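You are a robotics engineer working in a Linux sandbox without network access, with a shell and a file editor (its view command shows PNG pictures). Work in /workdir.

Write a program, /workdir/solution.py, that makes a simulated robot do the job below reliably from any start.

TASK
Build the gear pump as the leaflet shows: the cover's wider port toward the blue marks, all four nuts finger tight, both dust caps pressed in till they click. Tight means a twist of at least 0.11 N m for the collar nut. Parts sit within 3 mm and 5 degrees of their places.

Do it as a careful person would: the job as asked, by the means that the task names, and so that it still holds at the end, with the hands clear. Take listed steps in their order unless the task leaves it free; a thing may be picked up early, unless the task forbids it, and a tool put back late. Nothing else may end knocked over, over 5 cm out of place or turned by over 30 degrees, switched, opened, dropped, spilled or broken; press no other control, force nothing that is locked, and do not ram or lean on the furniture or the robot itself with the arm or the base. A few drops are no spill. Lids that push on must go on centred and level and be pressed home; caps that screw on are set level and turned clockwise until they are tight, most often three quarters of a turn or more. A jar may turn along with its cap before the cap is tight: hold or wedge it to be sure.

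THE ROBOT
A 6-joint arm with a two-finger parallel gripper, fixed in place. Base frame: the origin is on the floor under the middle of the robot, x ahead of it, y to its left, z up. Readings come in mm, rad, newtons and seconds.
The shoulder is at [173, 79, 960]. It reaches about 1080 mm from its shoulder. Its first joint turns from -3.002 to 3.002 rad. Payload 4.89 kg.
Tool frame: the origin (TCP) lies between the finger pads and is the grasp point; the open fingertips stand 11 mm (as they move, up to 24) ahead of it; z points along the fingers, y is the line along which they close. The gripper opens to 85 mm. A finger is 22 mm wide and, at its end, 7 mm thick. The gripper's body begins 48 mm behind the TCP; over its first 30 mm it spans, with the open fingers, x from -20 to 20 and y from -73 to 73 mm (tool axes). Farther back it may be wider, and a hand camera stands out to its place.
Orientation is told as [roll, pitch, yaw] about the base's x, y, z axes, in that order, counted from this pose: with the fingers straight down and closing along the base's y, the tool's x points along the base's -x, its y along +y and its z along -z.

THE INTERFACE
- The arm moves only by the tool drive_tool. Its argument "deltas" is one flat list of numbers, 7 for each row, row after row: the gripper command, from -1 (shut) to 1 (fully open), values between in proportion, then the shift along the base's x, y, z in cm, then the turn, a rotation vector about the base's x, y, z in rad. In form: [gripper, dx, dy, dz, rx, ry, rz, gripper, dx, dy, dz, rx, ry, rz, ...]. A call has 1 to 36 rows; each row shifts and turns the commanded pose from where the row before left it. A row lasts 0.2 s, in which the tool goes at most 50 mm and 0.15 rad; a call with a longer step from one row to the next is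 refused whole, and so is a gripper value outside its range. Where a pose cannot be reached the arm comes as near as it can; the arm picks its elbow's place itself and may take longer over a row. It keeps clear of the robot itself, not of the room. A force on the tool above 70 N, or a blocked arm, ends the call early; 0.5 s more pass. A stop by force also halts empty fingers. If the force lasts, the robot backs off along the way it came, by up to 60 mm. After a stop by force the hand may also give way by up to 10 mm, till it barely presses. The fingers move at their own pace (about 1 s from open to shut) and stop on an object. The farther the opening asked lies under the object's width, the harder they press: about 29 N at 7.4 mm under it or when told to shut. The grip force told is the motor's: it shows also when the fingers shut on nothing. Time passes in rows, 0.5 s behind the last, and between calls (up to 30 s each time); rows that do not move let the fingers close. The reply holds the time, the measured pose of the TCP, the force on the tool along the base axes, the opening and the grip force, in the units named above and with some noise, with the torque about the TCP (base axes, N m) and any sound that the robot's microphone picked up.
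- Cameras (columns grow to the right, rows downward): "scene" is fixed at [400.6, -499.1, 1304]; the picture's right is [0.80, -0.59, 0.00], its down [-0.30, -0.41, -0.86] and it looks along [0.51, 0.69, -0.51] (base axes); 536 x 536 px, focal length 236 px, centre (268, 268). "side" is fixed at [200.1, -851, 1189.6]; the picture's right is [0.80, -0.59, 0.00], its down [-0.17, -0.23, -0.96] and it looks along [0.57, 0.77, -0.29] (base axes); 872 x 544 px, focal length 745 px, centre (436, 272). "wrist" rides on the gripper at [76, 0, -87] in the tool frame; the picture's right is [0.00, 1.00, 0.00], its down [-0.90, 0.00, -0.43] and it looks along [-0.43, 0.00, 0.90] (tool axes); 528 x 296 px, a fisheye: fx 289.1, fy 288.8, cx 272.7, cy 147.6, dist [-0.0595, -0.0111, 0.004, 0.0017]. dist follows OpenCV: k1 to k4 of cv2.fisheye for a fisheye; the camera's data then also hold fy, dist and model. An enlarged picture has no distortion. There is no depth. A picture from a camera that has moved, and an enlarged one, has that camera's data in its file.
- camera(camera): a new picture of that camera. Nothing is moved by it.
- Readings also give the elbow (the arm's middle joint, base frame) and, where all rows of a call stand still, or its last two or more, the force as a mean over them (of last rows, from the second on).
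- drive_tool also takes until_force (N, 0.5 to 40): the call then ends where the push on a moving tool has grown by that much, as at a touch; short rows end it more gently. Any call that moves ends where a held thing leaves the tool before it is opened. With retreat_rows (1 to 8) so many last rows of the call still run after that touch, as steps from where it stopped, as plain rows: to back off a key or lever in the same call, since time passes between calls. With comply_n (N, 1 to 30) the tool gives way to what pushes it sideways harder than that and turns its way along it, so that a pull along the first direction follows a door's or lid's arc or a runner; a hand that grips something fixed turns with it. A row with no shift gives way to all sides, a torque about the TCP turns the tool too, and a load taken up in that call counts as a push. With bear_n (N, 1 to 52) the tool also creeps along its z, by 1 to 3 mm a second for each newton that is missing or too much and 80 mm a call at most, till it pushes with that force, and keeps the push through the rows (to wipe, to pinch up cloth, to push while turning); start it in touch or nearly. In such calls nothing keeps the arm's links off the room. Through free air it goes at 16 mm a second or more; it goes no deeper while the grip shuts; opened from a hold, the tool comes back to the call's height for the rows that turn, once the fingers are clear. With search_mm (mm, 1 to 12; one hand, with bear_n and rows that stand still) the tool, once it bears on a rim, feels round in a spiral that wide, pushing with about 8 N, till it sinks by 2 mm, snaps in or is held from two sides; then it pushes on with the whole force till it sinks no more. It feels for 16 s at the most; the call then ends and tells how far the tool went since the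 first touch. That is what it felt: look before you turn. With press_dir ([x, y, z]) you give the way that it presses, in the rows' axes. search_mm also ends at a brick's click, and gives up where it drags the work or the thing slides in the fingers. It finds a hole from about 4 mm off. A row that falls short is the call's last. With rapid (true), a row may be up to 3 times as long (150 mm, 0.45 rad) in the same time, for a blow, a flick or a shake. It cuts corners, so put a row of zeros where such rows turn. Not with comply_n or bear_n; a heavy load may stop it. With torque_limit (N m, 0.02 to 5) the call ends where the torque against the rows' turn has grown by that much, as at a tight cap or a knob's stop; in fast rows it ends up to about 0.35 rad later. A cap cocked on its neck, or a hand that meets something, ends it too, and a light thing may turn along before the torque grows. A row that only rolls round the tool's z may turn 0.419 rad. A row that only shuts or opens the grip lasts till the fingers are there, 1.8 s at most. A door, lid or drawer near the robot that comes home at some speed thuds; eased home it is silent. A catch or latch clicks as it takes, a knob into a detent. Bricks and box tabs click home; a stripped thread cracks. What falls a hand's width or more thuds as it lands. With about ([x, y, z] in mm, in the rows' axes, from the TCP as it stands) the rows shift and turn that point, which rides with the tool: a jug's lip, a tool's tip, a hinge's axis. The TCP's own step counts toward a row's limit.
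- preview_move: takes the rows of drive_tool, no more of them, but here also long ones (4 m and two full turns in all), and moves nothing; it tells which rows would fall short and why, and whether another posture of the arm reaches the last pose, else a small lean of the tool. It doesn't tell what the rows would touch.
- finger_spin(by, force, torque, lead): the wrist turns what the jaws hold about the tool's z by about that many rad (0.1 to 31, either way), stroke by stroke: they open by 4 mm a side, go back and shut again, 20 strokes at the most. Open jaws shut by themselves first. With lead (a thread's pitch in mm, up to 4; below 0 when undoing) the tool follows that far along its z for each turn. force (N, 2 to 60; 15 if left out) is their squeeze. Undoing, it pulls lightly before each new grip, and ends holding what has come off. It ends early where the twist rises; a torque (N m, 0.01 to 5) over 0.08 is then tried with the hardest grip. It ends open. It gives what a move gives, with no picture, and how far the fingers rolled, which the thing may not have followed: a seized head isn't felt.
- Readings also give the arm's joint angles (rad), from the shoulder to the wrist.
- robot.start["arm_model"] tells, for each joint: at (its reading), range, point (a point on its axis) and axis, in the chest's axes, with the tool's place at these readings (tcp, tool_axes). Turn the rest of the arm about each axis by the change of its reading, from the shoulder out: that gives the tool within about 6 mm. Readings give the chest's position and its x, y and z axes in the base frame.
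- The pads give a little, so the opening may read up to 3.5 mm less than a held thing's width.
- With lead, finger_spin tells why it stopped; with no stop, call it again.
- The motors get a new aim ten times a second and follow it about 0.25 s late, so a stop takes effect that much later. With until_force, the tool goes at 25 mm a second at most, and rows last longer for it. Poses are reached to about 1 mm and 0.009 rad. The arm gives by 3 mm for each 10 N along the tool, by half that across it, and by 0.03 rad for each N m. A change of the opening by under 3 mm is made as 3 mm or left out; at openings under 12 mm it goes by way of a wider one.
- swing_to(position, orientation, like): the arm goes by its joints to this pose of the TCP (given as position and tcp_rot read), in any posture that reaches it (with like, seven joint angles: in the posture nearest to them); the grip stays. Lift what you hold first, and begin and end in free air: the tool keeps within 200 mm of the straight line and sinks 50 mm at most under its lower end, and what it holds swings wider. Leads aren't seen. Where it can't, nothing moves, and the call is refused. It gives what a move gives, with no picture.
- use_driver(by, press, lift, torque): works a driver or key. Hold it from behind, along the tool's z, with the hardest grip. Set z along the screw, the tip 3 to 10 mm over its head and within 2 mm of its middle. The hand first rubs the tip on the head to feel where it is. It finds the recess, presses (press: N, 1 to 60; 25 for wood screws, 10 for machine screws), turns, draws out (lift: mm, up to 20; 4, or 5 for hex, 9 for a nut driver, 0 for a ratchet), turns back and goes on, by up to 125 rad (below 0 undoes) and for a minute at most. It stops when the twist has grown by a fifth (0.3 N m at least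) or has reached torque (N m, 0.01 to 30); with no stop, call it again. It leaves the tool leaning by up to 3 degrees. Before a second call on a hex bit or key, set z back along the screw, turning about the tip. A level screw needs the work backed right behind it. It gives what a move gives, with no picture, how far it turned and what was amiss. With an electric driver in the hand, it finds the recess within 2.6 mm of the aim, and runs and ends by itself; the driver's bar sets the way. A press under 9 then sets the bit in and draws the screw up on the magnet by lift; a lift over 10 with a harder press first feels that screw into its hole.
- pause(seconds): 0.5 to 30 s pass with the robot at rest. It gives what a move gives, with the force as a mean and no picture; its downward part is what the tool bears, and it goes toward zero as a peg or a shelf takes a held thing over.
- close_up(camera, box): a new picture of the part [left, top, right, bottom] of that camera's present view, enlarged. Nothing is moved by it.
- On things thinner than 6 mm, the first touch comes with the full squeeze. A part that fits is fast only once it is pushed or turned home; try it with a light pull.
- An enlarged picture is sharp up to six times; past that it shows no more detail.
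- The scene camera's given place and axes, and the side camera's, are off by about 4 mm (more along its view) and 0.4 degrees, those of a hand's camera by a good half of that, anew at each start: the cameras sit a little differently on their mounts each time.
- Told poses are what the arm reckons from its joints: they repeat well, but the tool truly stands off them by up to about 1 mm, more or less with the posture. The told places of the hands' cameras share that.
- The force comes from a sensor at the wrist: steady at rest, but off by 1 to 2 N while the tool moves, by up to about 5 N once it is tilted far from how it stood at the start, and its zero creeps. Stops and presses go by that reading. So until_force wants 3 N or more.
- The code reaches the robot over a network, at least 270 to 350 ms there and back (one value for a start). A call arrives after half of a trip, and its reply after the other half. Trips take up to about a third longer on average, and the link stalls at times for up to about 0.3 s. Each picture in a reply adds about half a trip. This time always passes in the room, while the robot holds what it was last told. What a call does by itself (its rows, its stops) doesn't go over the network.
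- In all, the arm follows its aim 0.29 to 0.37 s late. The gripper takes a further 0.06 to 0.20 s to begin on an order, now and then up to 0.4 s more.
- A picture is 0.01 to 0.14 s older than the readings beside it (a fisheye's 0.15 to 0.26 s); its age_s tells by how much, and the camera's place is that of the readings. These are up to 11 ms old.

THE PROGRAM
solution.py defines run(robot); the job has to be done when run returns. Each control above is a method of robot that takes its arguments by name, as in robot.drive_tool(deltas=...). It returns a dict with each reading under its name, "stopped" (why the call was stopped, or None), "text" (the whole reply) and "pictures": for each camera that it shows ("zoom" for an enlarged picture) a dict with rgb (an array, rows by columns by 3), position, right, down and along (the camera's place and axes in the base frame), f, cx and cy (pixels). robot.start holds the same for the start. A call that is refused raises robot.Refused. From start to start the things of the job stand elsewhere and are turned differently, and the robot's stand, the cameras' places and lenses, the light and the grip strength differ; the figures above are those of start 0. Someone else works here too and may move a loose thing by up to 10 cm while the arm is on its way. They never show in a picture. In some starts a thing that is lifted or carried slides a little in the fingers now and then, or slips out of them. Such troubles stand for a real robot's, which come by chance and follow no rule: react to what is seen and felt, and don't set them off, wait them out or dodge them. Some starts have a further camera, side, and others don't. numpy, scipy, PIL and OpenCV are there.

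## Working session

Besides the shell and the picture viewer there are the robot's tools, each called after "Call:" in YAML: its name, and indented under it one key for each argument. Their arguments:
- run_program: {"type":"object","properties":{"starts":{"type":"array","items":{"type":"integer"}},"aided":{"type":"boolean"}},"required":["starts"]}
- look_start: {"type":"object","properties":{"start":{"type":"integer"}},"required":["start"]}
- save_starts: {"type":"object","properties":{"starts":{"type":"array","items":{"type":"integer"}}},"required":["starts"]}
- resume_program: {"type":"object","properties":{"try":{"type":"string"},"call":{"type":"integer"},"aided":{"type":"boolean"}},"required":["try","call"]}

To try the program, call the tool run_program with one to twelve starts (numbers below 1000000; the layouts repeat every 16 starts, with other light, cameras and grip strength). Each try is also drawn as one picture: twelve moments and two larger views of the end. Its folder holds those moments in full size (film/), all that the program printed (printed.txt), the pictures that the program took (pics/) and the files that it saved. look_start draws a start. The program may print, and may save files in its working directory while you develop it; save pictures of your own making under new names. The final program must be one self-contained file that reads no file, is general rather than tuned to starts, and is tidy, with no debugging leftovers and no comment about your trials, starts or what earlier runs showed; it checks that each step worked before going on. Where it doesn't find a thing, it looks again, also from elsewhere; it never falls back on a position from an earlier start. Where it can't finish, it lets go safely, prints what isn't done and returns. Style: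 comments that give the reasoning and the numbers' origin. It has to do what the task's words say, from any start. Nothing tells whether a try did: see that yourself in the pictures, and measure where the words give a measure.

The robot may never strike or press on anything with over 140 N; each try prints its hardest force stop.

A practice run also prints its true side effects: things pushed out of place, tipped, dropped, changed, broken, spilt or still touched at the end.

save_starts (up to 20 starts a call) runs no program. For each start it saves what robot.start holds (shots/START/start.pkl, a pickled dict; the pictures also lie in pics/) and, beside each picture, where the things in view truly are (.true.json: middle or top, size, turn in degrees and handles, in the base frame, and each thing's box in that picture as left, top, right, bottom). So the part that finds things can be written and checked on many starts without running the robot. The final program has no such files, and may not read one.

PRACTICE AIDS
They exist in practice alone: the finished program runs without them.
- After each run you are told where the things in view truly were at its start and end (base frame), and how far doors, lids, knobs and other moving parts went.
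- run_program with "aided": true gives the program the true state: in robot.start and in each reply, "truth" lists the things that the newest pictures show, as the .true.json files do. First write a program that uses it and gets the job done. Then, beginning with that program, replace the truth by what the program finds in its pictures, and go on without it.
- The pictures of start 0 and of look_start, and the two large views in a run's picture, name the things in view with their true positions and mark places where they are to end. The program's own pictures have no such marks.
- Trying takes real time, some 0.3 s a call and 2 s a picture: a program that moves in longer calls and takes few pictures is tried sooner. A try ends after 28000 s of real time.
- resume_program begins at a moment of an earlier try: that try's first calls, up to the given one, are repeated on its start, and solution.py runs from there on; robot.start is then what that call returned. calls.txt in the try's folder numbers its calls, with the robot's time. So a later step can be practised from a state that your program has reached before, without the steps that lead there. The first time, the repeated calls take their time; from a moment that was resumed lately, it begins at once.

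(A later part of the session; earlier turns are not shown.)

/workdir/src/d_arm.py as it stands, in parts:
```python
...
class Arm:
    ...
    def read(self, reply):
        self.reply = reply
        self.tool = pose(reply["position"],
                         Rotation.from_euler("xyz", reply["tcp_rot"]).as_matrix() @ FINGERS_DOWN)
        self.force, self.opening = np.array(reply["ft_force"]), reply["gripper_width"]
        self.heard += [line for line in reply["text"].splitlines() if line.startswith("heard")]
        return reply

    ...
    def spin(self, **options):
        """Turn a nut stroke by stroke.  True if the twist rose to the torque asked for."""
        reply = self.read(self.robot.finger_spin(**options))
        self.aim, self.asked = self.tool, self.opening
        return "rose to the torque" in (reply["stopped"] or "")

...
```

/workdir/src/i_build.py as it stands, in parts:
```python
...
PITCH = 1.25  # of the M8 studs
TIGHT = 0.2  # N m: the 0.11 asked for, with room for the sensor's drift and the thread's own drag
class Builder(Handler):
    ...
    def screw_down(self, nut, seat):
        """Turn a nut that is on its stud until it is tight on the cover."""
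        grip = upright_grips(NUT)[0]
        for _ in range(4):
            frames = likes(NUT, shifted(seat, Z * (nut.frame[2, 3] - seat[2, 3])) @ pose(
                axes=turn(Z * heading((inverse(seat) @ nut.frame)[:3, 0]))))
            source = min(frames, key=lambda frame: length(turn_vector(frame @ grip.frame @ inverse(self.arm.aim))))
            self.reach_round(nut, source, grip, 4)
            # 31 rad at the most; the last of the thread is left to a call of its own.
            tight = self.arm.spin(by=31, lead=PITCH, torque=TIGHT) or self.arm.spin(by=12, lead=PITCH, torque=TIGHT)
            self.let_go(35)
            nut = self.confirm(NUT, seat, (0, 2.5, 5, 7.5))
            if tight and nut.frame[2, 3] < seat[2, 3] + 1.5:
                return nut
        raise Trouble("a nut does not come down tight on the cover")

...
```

```bash
cd /workdir && cat src/g_grips.py src/h_handle.py
```

```text
# ---------------------------------------------------------------------------------------- grips

PAD = 11.0  # half the width of a finger's pad


class Grip:
    """The tool's pose in a part's frame.  `cost` tells how much less it is liked, in mm of room."""

    def __init__(self, tip, axes, width, cost):
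        self.frame, self.width, self.cost = pose(tip - fingertip(width) * axes[:, 2], axes), width, cost


def likes(kind, frame, rest="standing"):
    """The poses in which a part looks and fits the same as in this one."""
    if rest == "lying":
        middle = kind.shape.middle
        return [frame] + [frame @ nudged(np.eye(4), np.r_[0, 0, 0, np.pi * Y], middle)] * kind.reversible
    return [frame @ pose(axes=turn(Z * yaw)) for yaw in np.arange(0, 6.28, kind.period or np.pi / 12)]


def upright_grips(kind):
    """The grips from above with which a standing part can be built in.

    A slight tilt or shift gets round neighbours and adds reach.  A nut is turned about the tool's
    axis, so it allows neither.  A round shaft can be taken at any turn to the gear's teeth.
    """
    tilts = (0,) if kind is NUT else (0, 0.06, -0.06, 0.12, -0.12)
    shifts = (0, 3.5, -3.5) if kind in (NARROW, *CAPS) else (0,)
    turns = np.arange(6) * TOOTH / 6 if kind in SHAFTS else (0, np.pi) if kind is COVER else (0,)
    return [Grip(Z * (kind.tips + PAD * abs(np.sin(tilt))) + level(yaw) * shift, hand_axes(yaw, tilt), kind.width,
                 15 * abs(tilt) + 0.15 * abs(shift)) for tilt in tilts for shift in shifts for yaw in turns]


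def fullest_grip(kind, axes, rests):
    """The grip in these axes that has most of the part under the pads, or None.

    The pads touch one section of the part and stay 0.8 mm off any wider one, and 1.3 mm over the
    bench in each of the rests.
    """
    walls = [wall @ axes for wall in kind.shape.walls]
    whole, cell = np.vstack(walls), 0.5
    xs, zs = (np.arange(whole[:, k].min() - 12, whole[:, k].max() + 12, cell) for k in (0, 2))
    x, z = np.meshgrid(xs[:-1] + cell / 2, zs[1:])  # places for the middle of the pad's tip

    def covered(points, margin):
        marks = np.histogram2d(points[:, 2] - margin, points[:, 0], (zs, xs))[0] > 0
        return cv2.boxFilter(marks.cumsum(axis=0).astype(np.float32), -1, (int(2 * (PAD + margin) / cell) | 1, 1),
                             normalize=False, borderType=cv2.BORDER_CONSTANT)

    found = []
    for section in walls + [whole]:
        low, high = section[:, 1].min(), section[:, 1].max()
        sides = [section[np.abs(section[:, 1] - y) < 0.1] for y in (low, high)]
        share = np.minimum(*(covered(side, -0.3) for side in sides))
        share *= covered(whole[(whole[:, 1] < low - 0.3) | (whole[:, 1] > high + 0.3)], 0.8) == 0
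        for rest, dx, y in itertools.product(rests, (PAD, -PAD), (low - 12, high + 12)):
            share *= carry(kind.rests[rest], np.dstack([x + dx, 0 * x + y, z]) @ axes.T)[..., 2] > 1.3
        if share.any() and high - low < FULL_OPENING - 10:
            best = np.argmax((share > 0) + share / share.max() - 0.02 * np.abs(x - sides[0][:, 0].mean()))
            tip = np.array([x.flat[best], (low + high) / 2, z.flat[best]])
            touch = sides[0][(np.abs(sides[0][:, 0] - tip[0]) < PAD) & (sides[0][:, 2] < tip[2])]
            # A contact under 12 mm long lets the part pivot, the more so the farther from its middle.
            span = length(np.ptp(touch, axis=0)) if len(touch) else 0
            lever = length((touch.mean(axis=0) - kind.shape.middle @ axes)[::2]) if len(touch) else 0
            found.append(Grip(axes @ tip, axes, high - low, 0.4 * max(12 - span, 0) + 0.05 * lever))
    return min(found, key=lambda grip: grip.cost, default=None)


@functools.cache
def shifting_grips(kind, rest, new_rest):
    """The grips, tilted by up to 55 degrees, that take a part from one rest on the bench to another."""
    grips = []
    for yaw in np.arange(0, 6, np.pi / 2 if "lying" in (rest, new_rest) else np.pi):
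        for tilt in (0, 0.3, -0.3, 0.6, -0.6, 0.78, -0.78, 0.96, -0.96):
            axes = np.round(kind.rests[rest][:3, :3]).T @ hand_axes(yaw, tilt)
            lean = max(angle_between(kind.rests[r][:3, :3] @ axes[:, 2], -Z) for r in (rest, new_rest))
            grip = fullest_grip(kind, axes, (rest, new_rest)) if lean < 1.0 else None
            if grip:
                grip.cost += 2 * lean
                grips.append(grip)
    return grips


# --------------------------------------------------------------------------- taking and setting

class Plan:
    """Take the thing, seen as standing at `source`, with `gap` mm beside each pad, and set it at `target`."""

    def __init__(self, thing, grip, source, gap, target):
        self.thing, self.grip, self.source, self.gap, self.target = thing, grip, source, gap, target


class Handler(Cell):
    """Looks closely at parts, picks them up and sets them down."""

    def view_of(self, thing, margin, other_than=None):
        """A close picture of the thing from where least of it is hidden, and well aside from another."""
        points, others = thing.points(40), self.solids(thing)
        ways = [(thing.shape.radius + distance, swivel, 0.35 + tilt, tilt) for distance in (170, 250)
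                for swivel in (0, 0.8, -0.8, 1.6, -1.6, 2.4, -2.4) for tilt in (0, 0.25, 0.5)]
        tools = [self.vantage(thing.middle, *way) for way in ways]
        worth = self.room(tools, self.arm.opening, cell=4, enough=16) / 4
        for k, (distance, swivel, _, tilt) in enumerate(ways):
            eye = carry(tools[k], self.arm.mount[:3, 3])
            hidden = np.any([other.hides(points, eye) for other in others], axis=0).mean()
            worth[k] -= 2 * hidden + distance / 300 + 0.1 * abs(swivel) + 0.3 * tilt
            if other_than:
                worth[k] += 2 * min(angle_between(eye - thing.middle, other_than.eye - thing.middle), 0.6)
        self.travel(tools[np.argmax(worth)])
        return self.arm.picture(thing.middle, thing.shape.radius + margin)

    def look(self, thing):
        """Tell from close by what the thing is and just how it lies."""
        view, others = self.view_of(thing, 20), self.solids(thing)
        guesses = [(thing.kind, thing.rest, thing.frame)]
        if thing.on_bench and thing.rest == "standing":
            guesses += [(kind, "standing", thing.frame) for group in (PLATES, SHAFTS) if thing.kind in group
                        for kind in group if kind is not thing.kind]
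        best = max((recognise(*guess, [view], 10, others) for guess in guesses), key=lambda found: found.support)
        if (best.support if thing.on_bench else best.edges) < 0.5:
            raise Trouble(f"the {thing.kind.name} is not where it was", thing)
        self.loose[self.loose.index(thing)] = best
        return best

    def ease(self, frames, grip, gap, without):
        """How easily the hand comes straight down to grip a part at each of these poses."""
        tools = np.array([frame @ grip.frame for frame in frames])
        spare = self.room(tools, grip.width + 2 * gap, without, enough=5)
        reached = self.arm.kinematics.solve([shifted(tool, Z * 70) for tool in tools])[1]
        # Fingers that point back at the arm bring the hand near its forearm.
        awkward = [0.4 * abs(self.swivel(tool)) + 3 * max(0, -tool[:3, 2] @ level(self.outward(tool)))
                   for tool in tools]
        return np.where(reached & (spare >= 1), spare - awkward, -np.inf)

    def plan(self, thing, grips, targets):
        """The way to bring the thing to one of the targets that leaves the hand most room, or None."""
        sources, best, best_worth = likes(thing.kind, thing.frame, thing.rest), None, -np.inf
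        for grip in sorted(grips, key=lambda grip: grip.cost):
            if best_worth > 8.5 - grip.cost:  # of 10 at the most
                break
            taking = np.array([self.ease(sources, grip, gap, [thing]) - cost for gap, cost in ((5, 0), (2.5, 2))])
            if taking.max() + 5 - grip.cost > best_worth:
                setting = self.ease(targets, grip, 3, [thing])
                if taking.max() + setting.max() - grip.cost > best_worth:
                    best_worth = taking.max() + setting.max() - grip.cost
                    narrow, k = np.unravel_index(taking.argmax(), taking.shape)
                    best = Plan(thing, grip, sources[k], (5, 2.5)[narrow], targets[setting.argmax()])
        return best

    def aimed(self, body, point):
        """The aim that brings a body on the tool to a point.  The hand's turn is left as it has landed."""
        return pose(point - self.arm.tool[:3, :3] @ body[:3, 3], self.arm.aim[:3, :3])

    def reach_round(self, thing, source, grip, gap):
        """Bring the open fingers round a thing.  Returns the tool's pose for the grip as last seen."""
        arm, tips = self.arm, pose(Z * fingertip(grip.width))
        rise = thing.top + 25 - (source @ grip.frame @ tips)[2, 3]
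        self.travel(shifted(source @ grip.frame, Z * rise), opening=grip.width + 2 * gap)
        # A last look, since the thing may have been moved while the arm was on its way.
        view = arm.picture(thing.middle, thing.shape.radius + 8)
        source, support = fit(thing.shape, source, [view], slack(thing.kind, thing.rest, 1.5, 0.05),
                              self.solids(thing))
        if support < 0.35:
            raise Trouble(f"the {thing.kind.name} is not where it was", thing)
        tool = source @ grip.frame
        self.move(shifted(tool, Z * (rise - 10)), rest=1)
        if not arm.go(self.aimed(tips, (tool @ tips)[:3, 3]), stride=5, rest=1, until_force=4):
            raise Trouble(f"the fingers met something on the way to the {thing.kind.name}", thing)
        return tool

    def take(self, plan):
        arm, thing, grip = self.arm, plan.thing, plan.grip
        off = inverse(self.reach_round(thing, plan.source, grip, plan.gap)) @ arm.tool
        # 8 mm under the width gives the full squeeze; the caps are soft and light, and need less.
        self.move(arm.aim, opening=grip.width - (4 if thing.kind in CAPS else 8), rest=2)
        if not (arm.holds and grip.width - 3.8 < arm.opening < grip.width + 2):
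            trouble = Trouble(f"the fingers closed to {arm.opening} mm, not on the {thing.kind.name}", thing)
            self.move(arm.aim, opening=grip.width + 2 * plan.gap, rest=2)
            raise trouble
        # The pads centre the part and turn it to face them; along them it stays as it was.
        off = pose(off[:3, 3] * (1, 0, 1), turn(turn_vector(off) * Y))
        self.loose.remove(thing)
        self.held = Thing(thing.kind, inverse(grip.frame @ off))
        if not arm.go(shifted(arm.aim, Z * 45), stride=8, until_force=15):
            raise Trouble(f"the {thing.kind.name} did not come up: {arm.reply['stopped']}")

    def check_held(self):
        """Measure how the part sits in the fingers.  If it slides, it does so downward."""
        arm, held = self.arm, self.held
        if not arm.holds:
            raise Trouble(f"the {held.kind.name} has left the fingers")
        frame = arm.tool @ held.frame
        view, axes = arm.picture(carry(frame, held.shape.middle), held.shape.radius + 10), arm.tool[:3, :3]
        best = 0
        for slide in (0, 3, 6, 9, 12):
            found, support = fit(held.shape, shifted(frame, -Z * slide), [view], [0.4, 0.3, 1.5, 0.004, 0.02, 0.01],
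                                 self.solids(), axes)
            if support > best + 0.05:
                best, held.frame = support, inverse(arm.tool) @ found
            if best > 0.8:
                break
        if best < 0.5:
            raise Trouble(f"the {held.kind.name} has shifted in the fingers")

    def bring(self, target, rise):
        """Carry the held part to `rise` mm over its target."""
        above = shifted(target, Z * rise)
        self.travel(above @ inverse(self.held.frame))
        self.check_held()
        self.move(above @ inverse(self.held.frame), rest=1)

    def lower(self, point, force):
        """Lower the held part's foot to a point, or until it pushes with that force."""
        self.arm.go(self.aimed(self.held.frame, point), stride=4, rest=1, until_force=force)
        if not self.arm.holds:
            raise Trouble(f"the {self.held.kind.name} has left the fingers")

    def let_go(self, rise):
        arm = self.arm
        if arm.holds:
            self.move(arm.aim, opening=arm.opening + 7, rest=2)
        self.held = None
        if not arm.go(shifted(arm.aim, Z * rise), stride=8, until_force=8):
            raise Trouble("the fingers caught on something as they rose")

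    def spots(self, thing):
        """Free places on the bench, well within reach."""
        free = self.bench.copy()
        for block in self.clutter + [block for other in self.solids() for block in other.blocks]:
            cv2.fillConvexPoly(free, cv2.convexHull(self.grid.cells(block).astype(np.int32)), 0)
        clear = cv2.distanceTransform(free, cv2.DIST_L2, 5) * Grid.CELL
        places = self.grid.low + Grid.CELL * np.dstack(np.meshgrid(*map(np.arange, self.grid.size)))
        out = length(places - self.arm.foot[:2])
        worth = np.minimum(clear, 90) - 0.04 * length(places - thing.middle[:2])
        worth[(clear < thing.shape.radius + 20) | (out < 500) | (out > 800)] = -np.inf
        spots = []
        while len(spots) < 3 and worth.max() > -np.inf:
            spots.append(places.reshape(-1, 2)[worth.argmax()])
            worth[length(places - spots[-1]) < 70] = -np.inf
        return spots

    def plan_shift(self, thing):
        """A plan that sets the thing on a free spot, upright or a step nearer to that, and its new rest."""
        spots = self.spots(thing)
        for rest in {"standing": ["standing"], "lying": ["standing", "lying"], "inverted": ["lying"]}[thing.rest]:
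            if rest not in thing.kind.rests or not spots:
                continue
            # Laid with its top end toward the arm, it is next taken with the fingers pointing outward.
            turns = (-0.5, 0, 0.5) if rest == "lying" else np.arange(12) * np.pi / 6
            targets = [resting(thing.kind, rest, spot, heading(self.arm.foot[:2] - spot) + yaw)
                       for spot in spots for yaw in turns]
            plan = self.plan(thing, shifting_grips(thing.kind, thing.rest, rest), targets)
            if plan:
                return plan, rest
        return None, None

    def shift(self, thing):
        """Set the thing on a free spot; or, if they leave no room to take it, one of its neighbours."""
        near = sorted((t for t in self.loose if length(t.middle - thing.middle) < thing.shape.radius + 70),
                      key=lambda other: length(other.middle - thing.middle))
        for other in near:
            plan, rest = self.plan_shift(other)
            if plan:
                self.take(plan)
                self.bring(plan.target, 25)
                self.lower(plan.target[:3, 3] - Z * 1.0, 3)
                self.let_go(45)
                self.loose.append(Thing(other.kind, plan.target, rest))
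                return
        raise Trouble(f"the hand finds no way to take the {thing.kind.name}", thing)

    def get_clear(self):
        """Rise, and if a part is still in the fingers, set it down on a free spot as it hangs."""
        arm = self.arm
        arm.go(shifted(arm.tool, Z * 30), stride=4, until_force=20)
        if self.held and arm.holds:
            thing = Thing(self.held.kind, arm.tool @ self.held.frame)
            for spot in self.spots(thing)[:1]:
                swing = Z * (heading(spot - arm.foot[:2]) - self.outward(arm.tool))
                drop = thing.shape.radius + 30
                place = np.r_[spot, BENCH + drop]
                self.travel(nudged(arm.tool, np.r_[place - thing.middle, swing], thing.middle))
                arm.go(shifted(arm.aim, -Z * drop), stride=3, until_force=3)
                self.let_go(45)
        self.held = None
```

```bash
cd /workdir && cat dev/x_dbg.py dev/e9.py dev/build.sh dev/lib.py dev/sf.py dev/sv.py dev/t14.py dev/truth.py dev/e8.py
```

```text
import pickle,time,collections,traceback
np.set_printoptions(suppress=True,precision=2,linewidth=170)
OUT=[]; FITS=[]; TR=open('trace.txt','w'); CALLS=[0]
def tr(*a): print(*a,file=TR,flush=True)
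_zoom=Arm.zoom
def _zoom2(self,box):
    v=_zoom(self,box); v.index=len(OUT)
    p=dict(v.picture); p['rgb']=cv2.imencode('.png',v.rgb)[1]
    OUT.append(dict(pic=p,tool=self.tool,mount=self.mount,w=self.opening,t=self.reply['time_s'],call=CALLS[0])); return v
Arm.zoom=_zoom2
def dump(**kw): pickle.dump(dict(views=OUT,fits=FITS,**kw),open('out.pkl','wb'))
def extra(r): return [l for l in r['text'].split('\n') if l.split(':')[0] not in ('time_s','position','tcp_rot','ft_force','wrist_torque','gripper_width','gripper_force','joint angles','elbow','chest position','chest axes',"joints allow a turn about the tool's z of")]
class Spy:
    def __init__(s,robot): s.r=robot; s.start=robot.start; s.Refused=robot.Refused; s.arm=None
    def __getattr__(s,name):
        f=getattr(s.r,name)
        def g(**k):
            CALLS[0]+=1; r=f(**k)
            if name not in ('close_up','camera'):
                a=s.arm; T=pose(r['position'],Rotation.from_euler('xyz',r['tcp_rot']).as_matrix()@FINGERS_DOWN)
                opts={x:y for x,y in k.items() if x!='deltas'}
                tr('  #%d t%.0f'%(CALLS[0],r['time_s']),name[:6],len(k.get('deltas',[]))//7,opts or '','p',T[:3,3].round(1),'d',(T[:3,3]-a.aim[:3,3]).round(1),'r',(1000*turn_vector(T@inverse(a.aim))).round().astype(int),'F',np.round(r['ft_force'],1),'T',np.round(r['wrist_torque'],2),'w',r['gripper_width'],r['gripper_force'],(r['stopped'] or '')[:50],[l for l in extra(r) if not l.startswith(('mean f','stopped'))] or '')
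            return r
        return g
_fit=fit
def fit(shape,frame,views,spread,solids=(),*a,**k):
    import sys
    who=sys._getframe(1).f_code.co_name
    f,s=_fit(shape,frame,views,spread,solids,*a,**k)
    if who not in ('recognise','calibrate','<listcomp>','on_seat'):
        R=views[0].tool[:3,:3]; name=[q.name for q in KINDS if q.shape is shape][0]
        FITS.append(dict(who=who,kind=name,prior=frame,frame=f,view=views[0].index,support=s,solids=[(t.kind.name,t.frame) for t in solids]))
        tr(' fit%d'%(len(FITS)-1),who,name,'s %.2f'%s,'d(tool)',(R.T@(carry(f,shape.middle)-carry(frame,shape.middle))).round(2),'r',(1000*R.T@turn_vector(f@inverse(frame))).round().astype(int))
    return f,s
_rec=recognise
def recognise(kind,rest,frame,views,reach,solids):
    import sys
    t=_rec(kind,rest,frame,views,reach,solids)
    if sys._getframe(1).f_code.co_name!='examine':
        FITS.append(dict(who='look',kind=kind.name,prior=frame,frame=t.frame,view=views[0].index,support=t.support,solids=[(q.kind.name,q.frame) for q in solids]))
        tr(' fit%d'%(len(FITS)-1),'look',kind.name,rest,'s %.2f'%t.support,'like %.2f'%likeness(t,views,solids),'at',t.middle.round(1),'d',(t.middle-carry(frame,kind.shape.middle)).round(1))
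    return t
_os=Builder.on_seat
def _os2(self,kind,seat,views,heights):
    t=_os(self,kind,seat,views,heights)
    FITS.append(dict(who='on_seat',kind=kind.name,prior=seat,frame=t.frame,view=views[0].index,support=t.support,solids=[(q.kind.name,q.frame) for q in self.solids()]))
    tr(' fit%d'%(len(FITS)-1),'on_seat',kind.name,'s %.2f'%t.support,'d',(inverse(seat)@t.frame)[:3,3].round(1),'r',(1000*turn_vector(inverse(seat)@t.frame)).round().astype(int))
    return t
Builder.on_seat=_os2
_plan=Handler.plan
def _plan2(self,thing,grips,targets):
    t0=time.process_time(); p=_plan(self,thing,grips,targets)
    tr(' plan',thing.kind.name,'%.1fs'%(time.process_time()-t0),p and ('cost %.1f gap %.1f w %.1f z'%(p.grip.cost,p.gap,p.grip.width),p.grip.frame[:3,2].round(2).tolist(),'swivel %.2f %.2f'%(self.swivel(p.source@p.grip.frame),self.swivel(p.target@p.grip.frame)),'to',p.target[:3,3].round().tolist()))
    return p
Handler.plan=_plan2
ALL=collections.Counter({PIN:2,DRIVE:1,IDLER:1,THICK:1,THIN:1,CENTRE:1,COVER:1,NARROW:2,NUT:4,BLUE_CAP:1,RED_CAP:1})
KINDS=[*ALL,RACK,FIXTURE]
def pack(ts): return [(t.kind.name,t.frame,t.rest,t.support) for t in ts]
def state(c): return dict(mount=c.arm.mount,fixture=c.fixture and c.fixture.frame,rack=c.rack and c.rack.frame,clutter=c.clutter,bench=c.bench,loose=pack(c.loose),built=pack(c.built),call=CALLS[0])
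def spied(robot):
    s=Spy(robot); c=Builder(s); s.arm=c.arm; return c
def restore(c,st,start):
    K={k.name:k for k in KINDS}
    c.arm.mount=st['mount']; c.fixture=Thing(FIXTURE,st['fixture']); c.rack=Thing(RACK,st['rack']); c.clutter=st['clutter']; c.bench=st['bench']
    c.loose=[Thing(K[a],*b) for a,*b in st['loose']]; c.built=[Thing(K[a],*b) for a,*b in st['built']]
def resumed(robot,run,call):
    o=pickle.load(open('/workdir/runs/%s/out.pkl'%run,'rb')); st=[s for s in o['states'] if s['call']==call][-1]
    now=robot.start; s=Spy(robot); s.start=o['start']; c=Builder(s); s.arm=c.arm; restore(c,st,o['start']); CALLS[0]=call
    c.arm.read(now); c.arm.aim=c.arm.tool; c.arm.asked=c.arm.opening
    if 'held' in st:
        k=STEPS[len(c.built)][0]; c.held=Thing(k,st['held']); c.arm.asked=max(0,k.width-8)
    return c,st
STATES=[]
_do=Builder.do_step
def _do2(self,kind,place,trouble):
    if trouble: tr('TROUBLE',trouble)
    else: STATES.append(state(self))
    tr('STEP',len(self.built),kind.name)
    return _do(self,kind,place,trouble)
Builder.do_step=_do2
_survey=Cell.survey
def _survey2(self,w):
    tr('SURVEY'); _survey(self,w); have=collections.Counter(t.kind for t in self.loose)
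    m=[k.name for k in collections.Counter(w)-have]; tr('SURVEYED missing',m)
    if m or self.surveys>1: print(' survey',self.surveys,'missing',m)
Cell.survey=_survey2
_seek=Cell.seek
def _seek2(self,w,p):
    tr('SEEK',p); old=list(self.loose); _seek(self,w,p); tr('SOUGHT',[(t.kind.name,t.rest,t.middle.round().tolist(),round(float(t.support),2)) for t in self.loose if t not in old])
Cell.seek=_seek2
def finish(c):
    t0=time.process_time()
    try:
        c.build(); print('BUILT')
    except Trouble as e: print('STOPPED',e,len(c.built))
    except Exception: traceback.print_exc(); print('CRASH',traceback.format_exc()[-600:])
    try: c.retire()
    finally: dump(start=c.robot.start,states=STATES,**state(c))
    print(' '.join('%.1f/%.2f'%((inverse(c.fixture.frame)@t.frame)[2,3]-s[3],t.support) for t,s in zip(c.built,STEPS)),'cpu %.0f'%(time.process_time()-t0))
def run(robot): finish(spied(robot))
#!/bin/bash
# build.sh [extra files]: solution.py from src plus development extras
cd /workdir; cat src/[a-y]_*.py "$@" > solution.py; python3 -m py_compile solution.py && echo built $(wc -l < solution.py) lines
import sys,glob,pickle,time
import numpy as np
np.set_printoptions(suppress=True,precision=2,linewidth=170)
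sys.path.insert(0,'/workdir/dev')
exec(compile(''.join(open(f).read() for f in sorted(glob.glob('/workdir/src/[a-y]_*.py'))),'sol','exec'))
from mont import mont
def told(pic): return pose(pic['position'],np.array([pic['right'],pic['down'],pic['along']]).T)
def draw(view,items,gamma=0.7,up=1,solids=()):
    im=(255*(view.rgb/255.)**gamma).astype(np.uint8)
    if up!=1: im=cv2.resize(im,None,fx=up,fy=up,interpolation=cv2.INTER_CUBIC)
    for shape,fr in items:
        for u in view.outline(shape,fr,solids)[1]:
            cv2.circle(im,tuple(int(round(x*16)) for x in (u+0.5)*up-0.5),12,(255,0,255),-1,cv2.LINE_AA,4)
    return im
import collections
ALL=collections.Counter({PIN:2,DRIVE:1,IDLER:1,THICK:1,THIN:1,CENTRE:1,COVER:1,NARROW:2,NUT:4,BLUE_CAP:1,RED_CAP:1})
NAMES={'dowel pin':PIN,'drive gear':DRIVE,'idler gear':IDLER,'thick gear housing':THICK,'thin gear housing':THIN,'centre plate':CENTRE,'pump cover':COVER,'narrow gear':NARROW,'collar nut':NUT,'inlet dust cap':BLUE_CAP,'outlet dust cap':RED_CAP}
KINDS={k.name:k for k in [*ALL,RACK,FIXTURE]}
def load(run):
    o=pickle.load(open(glob.glob(f'/workdir/runs/{run}*/out.pkl')[0],'rb')); return o
def view(o,i,mount=None):
    e=o['views'][i]; p=dict(e['pic']); p['rgb']=cv2.imdecode(p['rgb'],1)
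    v=View(p,e['tool'],o['mount'] if mount is None else mount,hand_boxes(e['w'])[:-3]); v.index=i; return v
def survey_views(o):
    r=[]
    for i,e in enumerate(o['views']):
        if e['tool'][2,3]<1110: break
        r.append(view(o,i))
    return r
def crop(v,items,at,r=40,size=260,solids=()):
    h=r*v.scale(at); c=v.project(at); k=size/(2*h)
    A=np.array([[k,0,size/2-k*c[0]],[0,k,size/2-k*c[1]]])
    im=cv2.warpAffine((255*(v.rgb/255.)**0.7).astype(np.uint8),A,(size,size),flags=cv2.INTER_CUBIC)
    for shape,fr in items:
        for u in v.outline(shape,fr,solids)[1]:
            cv2.circle(im,tuple(int(round(x*16)) for x in A@np.r_[u,1]),10,(255,0,255),-1,cv2.LINE_AA,4)
    return im
def all_truth(s):
    from truth import truth
    T={}
    for k in (s%16,s%16+16,s):
        for t in truth(k): T[(t['name'],tuple(t['centre']))]=t
    return list(T.values())
class FakeRobot:
    def __init__(s,o): s.start=o['start']
def fake_cell(o):
    c=Cell(FakeRobot(o)); c.arm.mount=o['mount']
    c.fixture=Thing(FIXTURE,o['fixture']) if o['fixture'] is not None else None
    return c
def solids_of(f): return [Thing(KINDS[n],fr) for n,fr in f['solids']]
def show_fits(run,idx,size=330,prior=False,cols=4):
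    o=load(run); ims=[];lab=[]
    for i in idx:
        f=o['fits'][i]; v=view(o,f['view'],o['views'][f['view']]['mount']); k=KINDS[f['kind']]; fr=f['prior'] if prior else f['frame']
        ims.append(crop(v,[(k.shape,fr)],carry(fr,k.shape.middle),k.shape.radius+12,size,solids_of(f))); lab.append('%d %s %s %.2f'%(i,f['who'],k.name,f['support']))
    mont(ims,min(cols,len(ims)),labels=lab)
from lib import *
show_fits(sys.argv[1],[int(a) for a in sys.argv[2:]])
from lib import *
o=load(sys.argv[1]); idx=[int(a) for a in sys.argv[2:]] or range(len(o['views']))
mont([cv2.imdecode(o['views'][i]['pic']['rgb'],1) for i in idx],4,size=(330,330),gamma=0.7,labels=list(idx))
from lib import *
import lib
ims=[];lab=[];maps=[]
_rec=recognise
def rec2(kind,rest,frame,views,reach,solids):
    t=_rec(kind,rest,frame,views,reach,solids); t.parts=(t.edges,likeness(t,views,solids)); return t
lib.recognise=rec2
for run in [a for a in sys.argv[1:] if a[0]!='-']:
    o=load(run); s=int(run.split('start')[1]); vs=survey_views(o); c=fake_cell(o)
    c.overview=lambda: vs
    cand=[]; ex=Survey.examine
    def ex2(self,*a,**k):
        t=ex(self,*a,**k); t.views=self.best_views(t,3); cand.append(t); t.parts=getattr(t,'parts',(0,0)); return t
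    Survey.examine=ex2; t0=time.time()
    try: c.survey(ALL)
    except Exception as e: print('EXC',repr(e))
    Survey.examine=ex
    T=all_truth(s)
    m=np.dstack([c.bench*60]*3).astype(np.uint8) if c.bench is not None else np.zeros((1175,675,3),np.uint8)
    for b in sorted(c.clutter,key=lambda b:b[:,2].max()): cv2.fillConvexPoly(m,cv2.convexHull(c.grid.cells(b).astype(np.int32)),(255,min(255,int(b[:,2].max()-740)),0))
    for t in c.solids():
        for b in t.blocks: cv2.polylines(m,[cv2.convexHull(c.grid.cells(b).astype(np.int32))],True,(0,255,255))
    maps.append(m[1050:200:-1,100:])
    def err(t): return min([length(np.array(x['centre'])-t.middle) for x in T if NAMES[x['name']] is t.kind],default=0)
    have=collections.Counter(t.kind for t in c.loose if err(t)<5)
    print(run,'t %.0f'%(time.time()-t0),'missing',[k.name for k in ALL-have],'false',[(t.kind.name,t.rest,t.middle.round(),round(t.support,2)) for t in c.loose if err(t)>=5],'maxerr %.1f'%max([err(t) for t in c.loose if err(t)<5],default=0))
    print('   weak:' if '-v' not in sys.argv else '   true:',' '.join('%s%s %.2f/%.2f'%(t.kind.name[:4],t.rest[0],*t.parts) for t in c.loose if '-v' in sys.argv or t.support<0.6))
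    print('   rejected:',' '.join('%s%s%s %.2f/%.2f'%(t.kind.name[:4],t.rest[0],'*' if err(t)<5 else '',*t.parts) for t in cand if t not in c.solids() and (t.support>0.4 or err(t)<5) and not any(overlap(t,u) and (t.kind is u.kind or t.support<u.support-0.12) for u in c.solids())))
    for t in cand:
        if t.views and ((t in c.loose and (err(t)>=5 or t.support<0.5)) or (t not in c.loose and t.kind in ALL-have and (t.support>0.25 or err(t)<15))):
            ims.append(crop(t.views[0],[(t.shape,t.frame)],t.middle,max(t.shape.radius*1.2,25),200)); lab.append('%d %s %s %.2f'%(s,t.kind.name[:6],t.rest[:3],t.support))
if ims: mont(ims[:40],8,labels=lab)
mont(maps,4,size=(400,590),out='/tmp/m1.png')
import json,glob,numpy as np
def truth(s):
    T={}
    for f in glob.glob(f'/workdir/shots/{s}/pics/000_*.true.json'):
        for t in json.load(open(f))['things']: T[(t['name'],tuple(t['centre']))]=t
    return [T[k] for k in sorted(T)]
def run(robot):
    c,st=resumed(robot,'015_start8',254); arm=c.arm; T=st['target']
    try:
        arm.spin(by=8,lead=PITCH,torque=TIGHT); c.let_go(35)
        nut=c.confirm(NUT,T,np.arange(7.5,-1,-2.5)); nut=c.screw_down(nut,T)
        grip=upright_grips(NUT)[0]
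        c.reach_round(nut,min(likes(NUT,nut.frame),key=lambda f:abs(c.swivel(f@grip.frame))),grip,4)
        for tq in (0.2,0.3,0.45,0.7,1.0):
            print(tq,arm.spin(by=2,lead=PITCH,torque=tq),extra(arm.reply))
    except Trouble as e: print('TROUBLE',e)
    finally: dump(start=c.robot.start,**state(c))
```

```bash
cd /workdir && cat runs/018_start8/trace.txt | cut -c1-420; cat runs/018_start8/printed.txt | cut -c1-500
```

```text
  #255 t721 finger 0 {'by': 8, 'lead': 1.25, 'torque': 0.2} p [710.1 -16.3 883.6] d [ 0.2 -0.1 -1. ] r [    3     3 -1712] F [ 0.8 -0.3  0.1] T [0.05 0.12 0.03] w 21.1 0.1  ['fingers rolled: 7.994', 'strokes: 4']
  #256 t723 drive_ 5 {'until_force': 8} p [709.8 -16.3 918.4] d [-0.3  0.  -0.2] r [0 0 0] F [ 0.7 -0.4 -0.5] T [ 0.06  0.1  -0.01] w 21.1 0.1  
 fit0 on_seat collar nut s 0.99 d [-0.1  0.   6.4] r [ -3   1 383]
  #258 t728 drive_ 6  p [709.9 -16.3 922.3] d [-0.1  0.  -0.1] r [-5 -3 -4] F [ 0.3 -0.7 -0.1] T [0.12 0.04 0.02] w 21.1 0.2  
 fit1 reach_round collar nut s 0.99 d(tool) [ 0.19 -0.02  0.04] r [0 0 3]
  #260 t730 drive_ 2  p [709.9 -16.6 912.3] d [-0.3 -0.5 -0.1] r [-5 -3 -1] F [ 0.5 -0.3  1. ] T [0.05 0.07 0.01] w 21.1 0.1  
  #261 t732 drive_ 7 {'until_force': 4} p [709.8 -15.6 885.3] d [-0.3  0.4 -0.1] r [-5 -3 -1] F [ 0.6 -0.2  0.5] T [0.06 0.08 0.  ] w 21.1 0.0  
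  #262 t797 finger 0 {'by': 31, 'lead': 1.25, 'torque': 0.2} p [710.1 -16.2 883.6] d [ 0.  -0.2 -1.8] r [   1   -1 -699] F [ 0.2 -0.4  0.1] T [ 0.06  0.04 -0.01] w 19.9 0.0  ['fingers rolled: 16.406', 'strokes: 6']
  #263 t848 finger 0 {'by': 12, 'lead': 1.25, 'torque': 0.2} p [710.  -16.1 882.1] d [-0.1  0.1 -1.5] r [-14   7 584] F [ 0.4 -0.6  0.3] T [0.12 0.06 0.  ] w 19.9 0.1  ['fingers rolled: 12.008', 'strokes: 5']
  #264 t850 drive_ 5 {'until_force': 8} p [709.8 -16.1 916.7] d [-0.2  0.  -0.4] r [ 1 -1  0] F [ 0.5 -0.3  0.3] T [ 0.05  0.05 -0.01] w 19.9 0.1  
 fit2 on_seat collar nut s 1.00 d [-0.   0.1  0.7] r [ -3   1 264]
  #266 t854 drive_ 6  p [709.8 -16.3 916.7] d [-0.2  0.   0. ] r [4 0 1] F [ 0.1 -0.3  0.2] T [0.05 0.01 0.02] w 19.9 0.0  
 fit3 reach_round collar nut s 0.98 d(tool) [-0.   -0.08  0.03] r [0 0 0]
  #268 t856 drive_ 2  p [709.8 -16.5 906.6] d [-0.1 -0.3 -0.1] r [4 0 1] F [0.4 0.  0.4] T [0.03 0.05 0.02] w 19.9 0.1  
  #269 t859 drive_ 7 {'until_force': 4} p [710.2 -16.2 879.1] d [ 0.3  0.1 -0.6] r [4 0 1] F [ 0.2 -0.5  0.8] T [0.08 0.02 0.  ] w 19.9 0.0  
  #270 t883 finger 0 {'by': 31, 'lead': 1.25, 'torque': 0.2} p [709.9 -16.1 878.7] d [-0.   0.2 -1. ] r [   2    2 2719] F [ 0.3 -0.6  0.7] T [0.09 0.03 0.01] w 19.9 0.1 the twist at the wrist rose to the torque asked fo ['fingers rolled: 1.292', 'strokes: 3']
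  #271 t886 drive_ 5 {'until_force': 8} p [709.6 -16.3 913.9] d [-0.3 -0.2  0.2] r [0 0 0] F [ 0.   0.  -0.3] T [0.   0.01 0.01] w 19.9 0.0  
 fit4 on_seat collar nut s 1.00 d [-0.1  0.1 -0.2] r [  0  -2 878]
  #273 t889 drive_ 6  p [709.6 -16.1 915.9] d [-0.3  0.   0.1] r [-1  4  2] F [ 0.4 -0.1  0. ] T [0.02 0.05 0.01] w 19.9 0.0  
 fit5 reach_round collar nut s 1.00 d(tool) [-0.2   0.18  0.01] r [0 0 7]
  #275 t891 drive_ 2  p [709.8 -16.4 906. ] d [-0.2 -0.5  0.3] r [-1  4  0] F [-0.1 -0.5  0. ] T [0.1  0.   0.02] w 19.9 0.0  
  #276 t894 drive_ 7 {'until_force': 4} p [710.2 -15.9 878.8] d [ 0.1  0.  -0. ] r [-1  4  0] F [0.4 0.3 0.2] T [-0.02  0.07 -0.01] w 19.9 0.1  
  #277 t907 finger 0 {'by': 2, 'lead': 1.25, 'torque': 0.2} p [710.2 -16.1 878.9] d [ 0.1 -0.2  0.1] r [   0    3 -103] F [0.1 0.2 0.6] T [-0.03  0.01  0.03] w 19.9 0.0 the twist at the wrist rose to the torque asked fo ['fingers rolled: 0.0', 'strokes: 2']
  #278 t920 finger 0 {'by': 2, 'lead': 1.25, 'torque': 0.3} p [710.2 -16.1 878.8] d [ 0.   0.  -0.1] r [  0   1 -92] F [ 0.5 -0.4  0.8] T [0.06 0.06 0.01] w 20.4 0.2 the twist at the wrist rose to the torque asked fo ['fingers rolled: 0.0', 'strokes: 2']
  #279 t929 finger 0 {'by': 2, 'lead': 1.25, 'torque': 0.45} p [710.1 -16.2 878.6] d [-0.1 -0.1 -0.2] r [   -5     2 -1997] F [0.3 0.1 0.3] T [0.01 0.03 0.  ] w 21.1 0.1  ['fingers rolled: 2.007', 'strokes: 2']
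  #280 t946 finger 0 {'by': 2, 'lead': 1.25, 'torque': 0.7} p [710.1 -16.1 878.4] d [ 0.   0.1 -0.2] r [  -3   -3 -942] F [ 1.  -0.2  0.3] T [0.04 0.12 0.01] w 20.8 0.0  ['fingers rolled: 2.007', 'strokes: 2']
  #281 t969 finger 0 {'by': 2, 'lead': 1.25, 'torque': 1.0} p [710.2 -16.1 878.3] d [ 0.1  0.  -0.1] r [ 0  0 99] F [0.8 0.  0.1] T [ 0.02  0.11 -0.01] w 21.1 0.1  ['fingers rolled: 2.007', 'strokes: 2']
0.2 True ['mean force: [0.23, 0.18, 0.37]', 'fingers rolled: 0.0', 'strokes: 2', 'stopped: the twist at the wrist rose to the torque asked for']
0.3 True ['mean force: [0.43, -0.42, 0.62]', 'fingers rolled: 0.0', 'strokes: 2', 'stopped: the twist at the wrist rose to the torque asked for']
0.45 False ['mean force: [0.16, -0.16, 0.19]', 'fingers rolled: 2.007', 'strokes: 2']
0.7 False ['mean force: [0.65, -0.24, 0.27]', 'fingers rolled: 2.007', 'strokes: 2']
1.0 False ['mean force: [0.65, -0.03, 0.14]', 'fingers rolled: 2.007', 'strokes: 2']
```

View /workdir/start0/pics/000_scene.png

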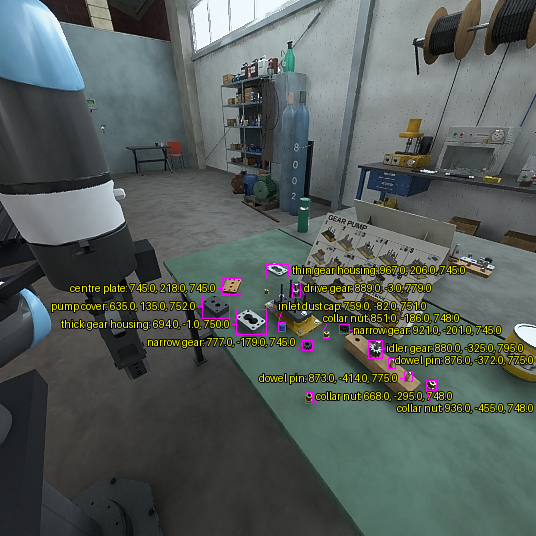

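```bash
cd /workdir && python3 - <<'E'
p='src/i_build.py'; s=open(p).read()
s=s.replace("""            # 31 rad at the most; the last of the thread is left to a call of its own.
            tight = self.arm.spin(by=31, lead=PITCH, torque=TIGHT) or self.arm.spin(by=12, lead=PITCH, torque=TIGHT)
""","""            # The thread takes six turns, and a call ends after a minute, in which it makes under three.
            tight = any(self.arm.spin(by=31, lead=PITCH, torque=TIGHT) for _ in range(3))
""")
open(p,'w').write(s)
E
dev/build.sh dev/x_dbg.py dev/e9.py
```

```text
built 1729 lines
```

Call:
run_program:
  starts: [32,34,36,38]

```text
start 32: the program ran to its end; ended at 749 s after 273 calls; force stops 0; side effects: none; picture: runs/019_start32/film.png
truly, at the start (base frame, mm): dowel pin middle [876.0, -372.0, 775.0], turned -94.0 degrees; dowel pin middle [873.0, -414.0, 775.0], turned -94.0 degrees; drive gear middle [889.0, -3.0, 779.0], turned 83.0 degrees; idler gear middle [880.0, -325.0, 795.0], turned -94.0 degrees; thick gear housing middle [694.0, -1.0, 750.0], turned 99.0 degrees; centre plate middle [745.0, 218.0, 745.0], turned 45.0 degrees; narrow gear middle [921.0, -201.0, 745.0], turned -83.0 degrees; narrow gear middle [777.0, -179.0, 745.0], turned 103.0 degrees; thin gear housing middle [967.0, 206.0, 745.0], turned -83.0 degrees; pump cover middle [635.0, 135.0, 752.0], turned 100.0 degrees; collar nut middle [668.0, -295.0, 748.0], turned 62.0 degrees; collar nut middle [831.0, 99.0, 748.0], turned -87.0 degrees; collar nut middle [936.0, -455.0, 748.0], turned 71.0 degrees; collar nut middle [851.0, -186.0, 748.0], turned 175.0 degrees; inlet dust cap middle [759.0, -82.0, 751.0], turned -82.0 degrees; outlet dust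 cap middle [936.0, -112.0, 749.0], turned 129.0 degrees
truly, at the end (base frame, mm): dowel pin middle [830.0, -14.0, 803.0], turned -74.0 degrees; dowel pin middle [830.0, -86.0, 803.0], turned -61.0 degrees; drive gear middle [830.0, -37.0, 793.0], turned 162.0 degrees; idler gear middle [830.0, -62.0, 803.0], turned -179.0 degrees; thick gear housing middle [830.0, -50.0, 796.0], turned 90.0 degrees; centre plate middle [830.0, -50.0, 811.0], turned -90.0 degrees; narrow gear middle [830.0, -62.0, 821.0], turned -152.0 degrees; narrow gear middle [830.0, -37.0, 821.0], turned 171.0 degrees; thin gear housing middle [967.0, 206.0, 745.0], turned -83.0 degrees; pump cover middle [635.0, 135.0, 752.0], turned 100.0 degrees; collar nut middle [668.0, -295.0, 748.0], turned 62.0 degrees; collar nut middle [831.0, 99.0, 748.0], turned -87.0 degrees; collar nut middle [936.0, -455.0, 748.0], turned 71.0 degrees; collar nut middle [851.0, -186.0, 748.0], turned 175.0 degrees; inlet dust cap middle [759.0, -82.0, 751.0], turned -82.0 degrees; outlet dust cap middle [936.0, -112.0, 749.0], turned 129.0 degrees
Trouble with the thin housing: the hand finds no way to take the thin housing.
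Trouble with the thin housing: the hand finds no way to take the thin housing.
Trouble with the thin housing: the hand finds no way to take the thin housing.
Trouble with the thin housing: the hand finds no way to take the thin housing.
Trouble with the thin housing: the hand finds no way to take the thin housing.
Trouble with the thin housing: the hand finds no way to take the thin housing.
Trouble with the thin housing: the hand finds no way to take the thin housing.
Trouble with the thin housing: the hand finds no way to take the thin housing.
Trouble with the thin housing: the hand finds no way to take the thin housing.
Trouble with the thin housing: the hand finds no way to take the thin housing.
Trouble with the thin housing: the hand finds no way to take the thin housing.
Trouble with the thin housing: the hand finds no way to take the thin housing.
STOPPED the hand finds no way to take the thin housing 8
0.3/0.86 0.4/0.87 0.2/0.81 -0.1/0.82 -0.1/0.89 -0.4/0.87 -0.1/0.87 -0.7/0.89 cpu 133

start 34: the program ran to its end; ended at 1703 s after 423 calls; force stops 0; side effects: none; picture: runs/019_start34/film.png
truly, at the start (base frame, mm): dowel pin middle [834.0, -439.0, 775.0], turned -91.0 degrees; dowel pin middle [834.0, -481.0, 775.0], turned -91.0 degrees; drive gear middle [989.0, -202.0, 779.0], turned 163.0 degrees; idler gear middle [835.0, -391.0, 795.0], turned -91.0 degrees; thick gear housing middle [938.0, 241.0, 750.0], turned 122.0 degrees; centre plate middle [740.0, 173.0, 745.0], turned 1.0 degrees; narrow gear middle [689.0, -405.0, 745.0], turned 109.0 degrees; narrow gear middle [952.0, -90.0, 745.0], turned 63.0 degrees; thin gear housing middle [753.0, 29.0, 745.0], turned 178.0 degrees; pump cover middle [982.0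, 42.0, 752.0], turned 47.0 degrees; collar nut middle [698.0, -519.0, 748.0], turned 134.0 degrees; collar nut middle [682.0, -86.0, 748.0], turned 131.0 degrees; collar nut middle [873.0, -213.0, 748.0], turned 169.0 degrees; collar nut middle [1050.0, -375.0, 748.0], turned 156.0 degrees; inlet dust cap middle [815.0, -106.0, 751.0], turned 65.0 degrees; outlet dust cap middle [1057.0, -225.0, 749.0], turned -57.0 degrees
truly, at the end (base frame, mm): dowel pin middle [880.0, -64.0, 802.0], turned -68.0 degrees; dowel pin middle [880.0, -136.0, 803.0], turned -69.0 degrees; drive gear middle [880.0, -87.0, 793.0], turned -90.0 degrees; idler gear middle [880.0, -113.0, 804.0], turned -143.0 degrees; thick gear housing middle [881.0, -101.0, 796.0], turned 90.0 degrees; centre plate middle [881.0, -100.0, 811.0], turned -90.0 degrees; narrow gear middle [880.0, -88.0, 821.0], turned -117.0 degrees; narrow gear middle [880.0, -113.0, 821.0], turned 135.0 degrees; thin gear housing middle [881.0, -100.0, 821.0], turned 90.0 degrees; pump cover middle [881.0, -100.0, 838.0], turned -90.0 degrees; collar nut middle [900.0, -134.0, 858.0], turned 63.0 degrees; collar nut middle [860.0, -66.0, 858.0], turned 112.0 degrees; collar nut middle [900.0, -66.0, 858.0], turned 42.0 degrees; collar nut middle [860.0, -134.0, 858.0], turned 44.0 degrees; inlet dust cap middle [881.0, -87.0, 854.0], turned 155.0 degrees; outlet dust cap middle [881.0, -114.0, 854.0], turned 179.0 degrees
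Trouble with the blue cap: the blue cap is not where it was.
Trouble with the red cap: the hand finds no way to take the red cap.
BUILT
0.0/0.82 0.3/0.86 -0.0/0.76 0.4/0.79 0.1/0.89 -0.6/0.87 -0.7/0.84 0.2/0.86 0.0/0.93 -0.0/0.65 0.2/0.95 0.4/0.98 -0.1/0.94 0.1/0.97 1.2/0.83 0.2/0.85 cpu 124

start 36: the program ran to its end; ended at 1475 s after 377 calls; force stops 0; side effects: none; picture: runs/019_start36/film.png
truly, at the start (base frame, mm): dowel pin middle [819.0, -459.0, 775.0], turned -79.0 degrees; dowel pin middle [827.0, -500.0, 775.0], turned -79.0 degrees; drive gear middle [921.0, -16.0, 779.0], turned -67.0 degrees; idler gear middle [810.0, -412.0, 795.0], turned -79.0 degrees; thick gear housing middle [664.0, 25.0, 750.0], turned 13.0 degrees; centre plate middle [814.0, 302.0, 745.0], turned 155.0 degrees; narrow gear middle [937.0, -147.0, 745.0], turned -24.0 degrees; narrow gear middle [920.0, -384.0, 745.0], turned 26.0 degrees; thin gear housing middle [625.0, -245.0, 745.0], turned 95.0 degrees; pump cover middle [899.0, 111.0, 752.0], turned 87.0 degrees; collar nut middle [745.0, -45.0, 748.0], turned 161.0 degrees; collar nut middle [713.0, -500.0, 748.0], turned -67.0 degrees; collar nut middle [809.0, -263.0, 748.0], turned 148.0 degrees; collar nut middle [888.0, -190.0, 748.0], turned 6.0 degrees; inlet dust cap middle [698.0, -202.0, 751.0], turned -119.0 degrees; outlet dust cap middle [847.0, -227.0, 749.0], turned 73.0 degrees
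truly, at the end (base frame, mm): dowel pin middle [830.0, -64.0, 803.0], turned -45.0 degrees; dowel pin middle [830.0, -136.0, 803.0], turned -61.0 degrees; drive gear middle [830.0, -87.0, 793.0], turned 18.0 degrees; idler gear middle [830.0, -113.0, 803.0], turned -143.0 degrees; thick gear housing middle [831.0, -100.0, 796.0], turned -90.0 degrees; centre plate middle [830.0, -100.0, 811.0], turned 90.0 degrees; narrow gear middle [831.0, -88.0, 821.0], turned -117.0 degrees; narrow gear middle [830.0, -113.0, 821.0], turned -45.0 degrees; thin gear housing middle [831.0, -100.0, 821.0], turned 90.0 degrees; pump cover middle [831.0, -100.0, 838.0], turned -90.0 degrees; collar nut middle [810.0, -66.0, 858.0], turned 109.0 degrees; collar nut middle [850.0, -66.0, 858.0], turned -81.0 degrees; collar nut middle [850.0, -134.0, 858.0], turned 55.0 degrees; collar nut middle [810.0, -134.0, 858.0], turned -15.0 degrees; inlet dust cap middle [830.0, -87.0, 854.0], turned 165.0 degrees; outlet dust cap middle [831.0, -114.0, 854.0], turned 90.0 degrees
BUILT
0.5/0.92 0.1/0.91 0.7/0.86 0.5/0.85 -0.2/0.91 0.0/0.88 0.8/0.88 0.1/0.93 0.2/0.94 -0.0/0.84 -0.1/0.98 0.0/1.00 0.3/1.00 0.2/1.00 1.5/0.92 0.8/0.91 cpu 94

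start 38: the program ran to its end; ended at 762 s after 277 calls; force stops 0; side effects: none; picture: runs/019_start38/film.png
truly, at the start (base frame, mm): dowel pin middle [860.0, -284.0, 775.0], turned -99.0 degrees; dowel pin middle [854.0, -326.0, 775.0], turned -99.0 degrees; drive gear middle [774.0, -292.0, 779.0], turned -72.0 degrees; idler gear middle [868.0, -237.0, 795.0], turned -99.0 degrees; thick gear housing middle [925.0, 310.0, 750.0], turned -5.0 degrees; centre plate middle [794.0, 342.0, 745.0], turned -103.0 degrees; narrow gear middle [669.0, -159.0, 745.0], turned 39.0 degrees; narrow gear middle [791.0, -154.0, 745.0], turned -110.0 degrees; thin gear housing middle [700.0, 209.0, 745.0], turned -157.0 degrees; pump cover middle [987.0, 416.0, 752.0], turned 79.0 degrees; collar nut middle [813.0, 146.0, 748.0], turned -22.0 degrees; collar nut middle [773.0, 83.0, 748.0], turned 65.0 degrees; collar nut middle [769.0, 12.0, 748.0], turned 97.0 degrees; collar nut middle [836.0, -85.0, 748.0], turned 119.0 degrees; inlet dust cap middle [667.0, -379.0, 751.0], turned 2.0 degrees; outlet dust cap middle [946.0, -127.0, 749.0], turned -169.0 degrees
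truly, at the end (base frame, mm): dowel pin middle [880.0, 14.0, 802.0], turned -75.0 degrees; dowel pin middle [894.0, -57.0, 750.0], turned -90.0 degrees; drive gear middle [774.0, -292.0, 779.0], turned -72.0 degrees; idler gear middle [868.0, -237.0, 795.0], turned -99.0 degrees; thick gear housing middle [925.0, 310.0, 750.0], turned -5.0 degrees; centre plate middle [794.0, 342.0, 745.0], turned -103.0 degrees; narrow gear middle [669.0, -159.0, 745.0], turned 39.0 degrees; narrow gear middle [791.0, -154.0, 745.0], turned -110.0 degrees; thin gear housing middle [700.0, 209.0, 745.0], turned -157.0 degrees; pump cover middle [987.0, 416.0, 752.0], turned 79.0 degrees; collar nut middle [813.0, 146.0, 748.0], turned -22.0 degrees; collar nut middle [773.0, 83.0, 748.0], turned 65.0 degrees; collar nut middle [769.0, 12.0, 748.0], turned 97.0 degrees; collar nut middle [836.0, -85.0, 748.0], turned 119.0 degrees; inlet dust cap middle [667.0, -379.0, 751.0], turned 2.0 degrees; outlet dust cap middle [946.0, -127.0, 749.0], turned -169.0 degrees
Trouble with the dowel pin: a move ended early: stopped in row 20: the held thing left the tool; the commanded pose is now the measured one.
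Trouble with the dowel pin: the dowel pin is not where it was.
 survey 2 missing []
Trouble with the dowel pin: the dowel pin is not where it was.
Trouble with the dowel pin: the dowel pin is not where it was.
Trouble with the dowel pin: the dowel pin is not where it was.
Trouble with the dowel pin: the dowel pin is not where it was.
Trouble with the dowel pin: the dowel pin is not where it was.
 survey 3 missing []
Trouble with the dowel pin: the dowel pin is not where it was.
Trouble with the dowel pin: the dowel pin is not where it was.
 survey 4 missing ['dowel pin']
Trouble with the dowel pin: no dowel pin is to be seen.
 survey 5 missing []
Trouble with the dowel pin: the dowel pin is not where it was.
Trouble with the dowel pin: the dowel pin is not where it was.
STOPPED the dowel pin is not where it was 1
0.2/0.83 cpu 222
```

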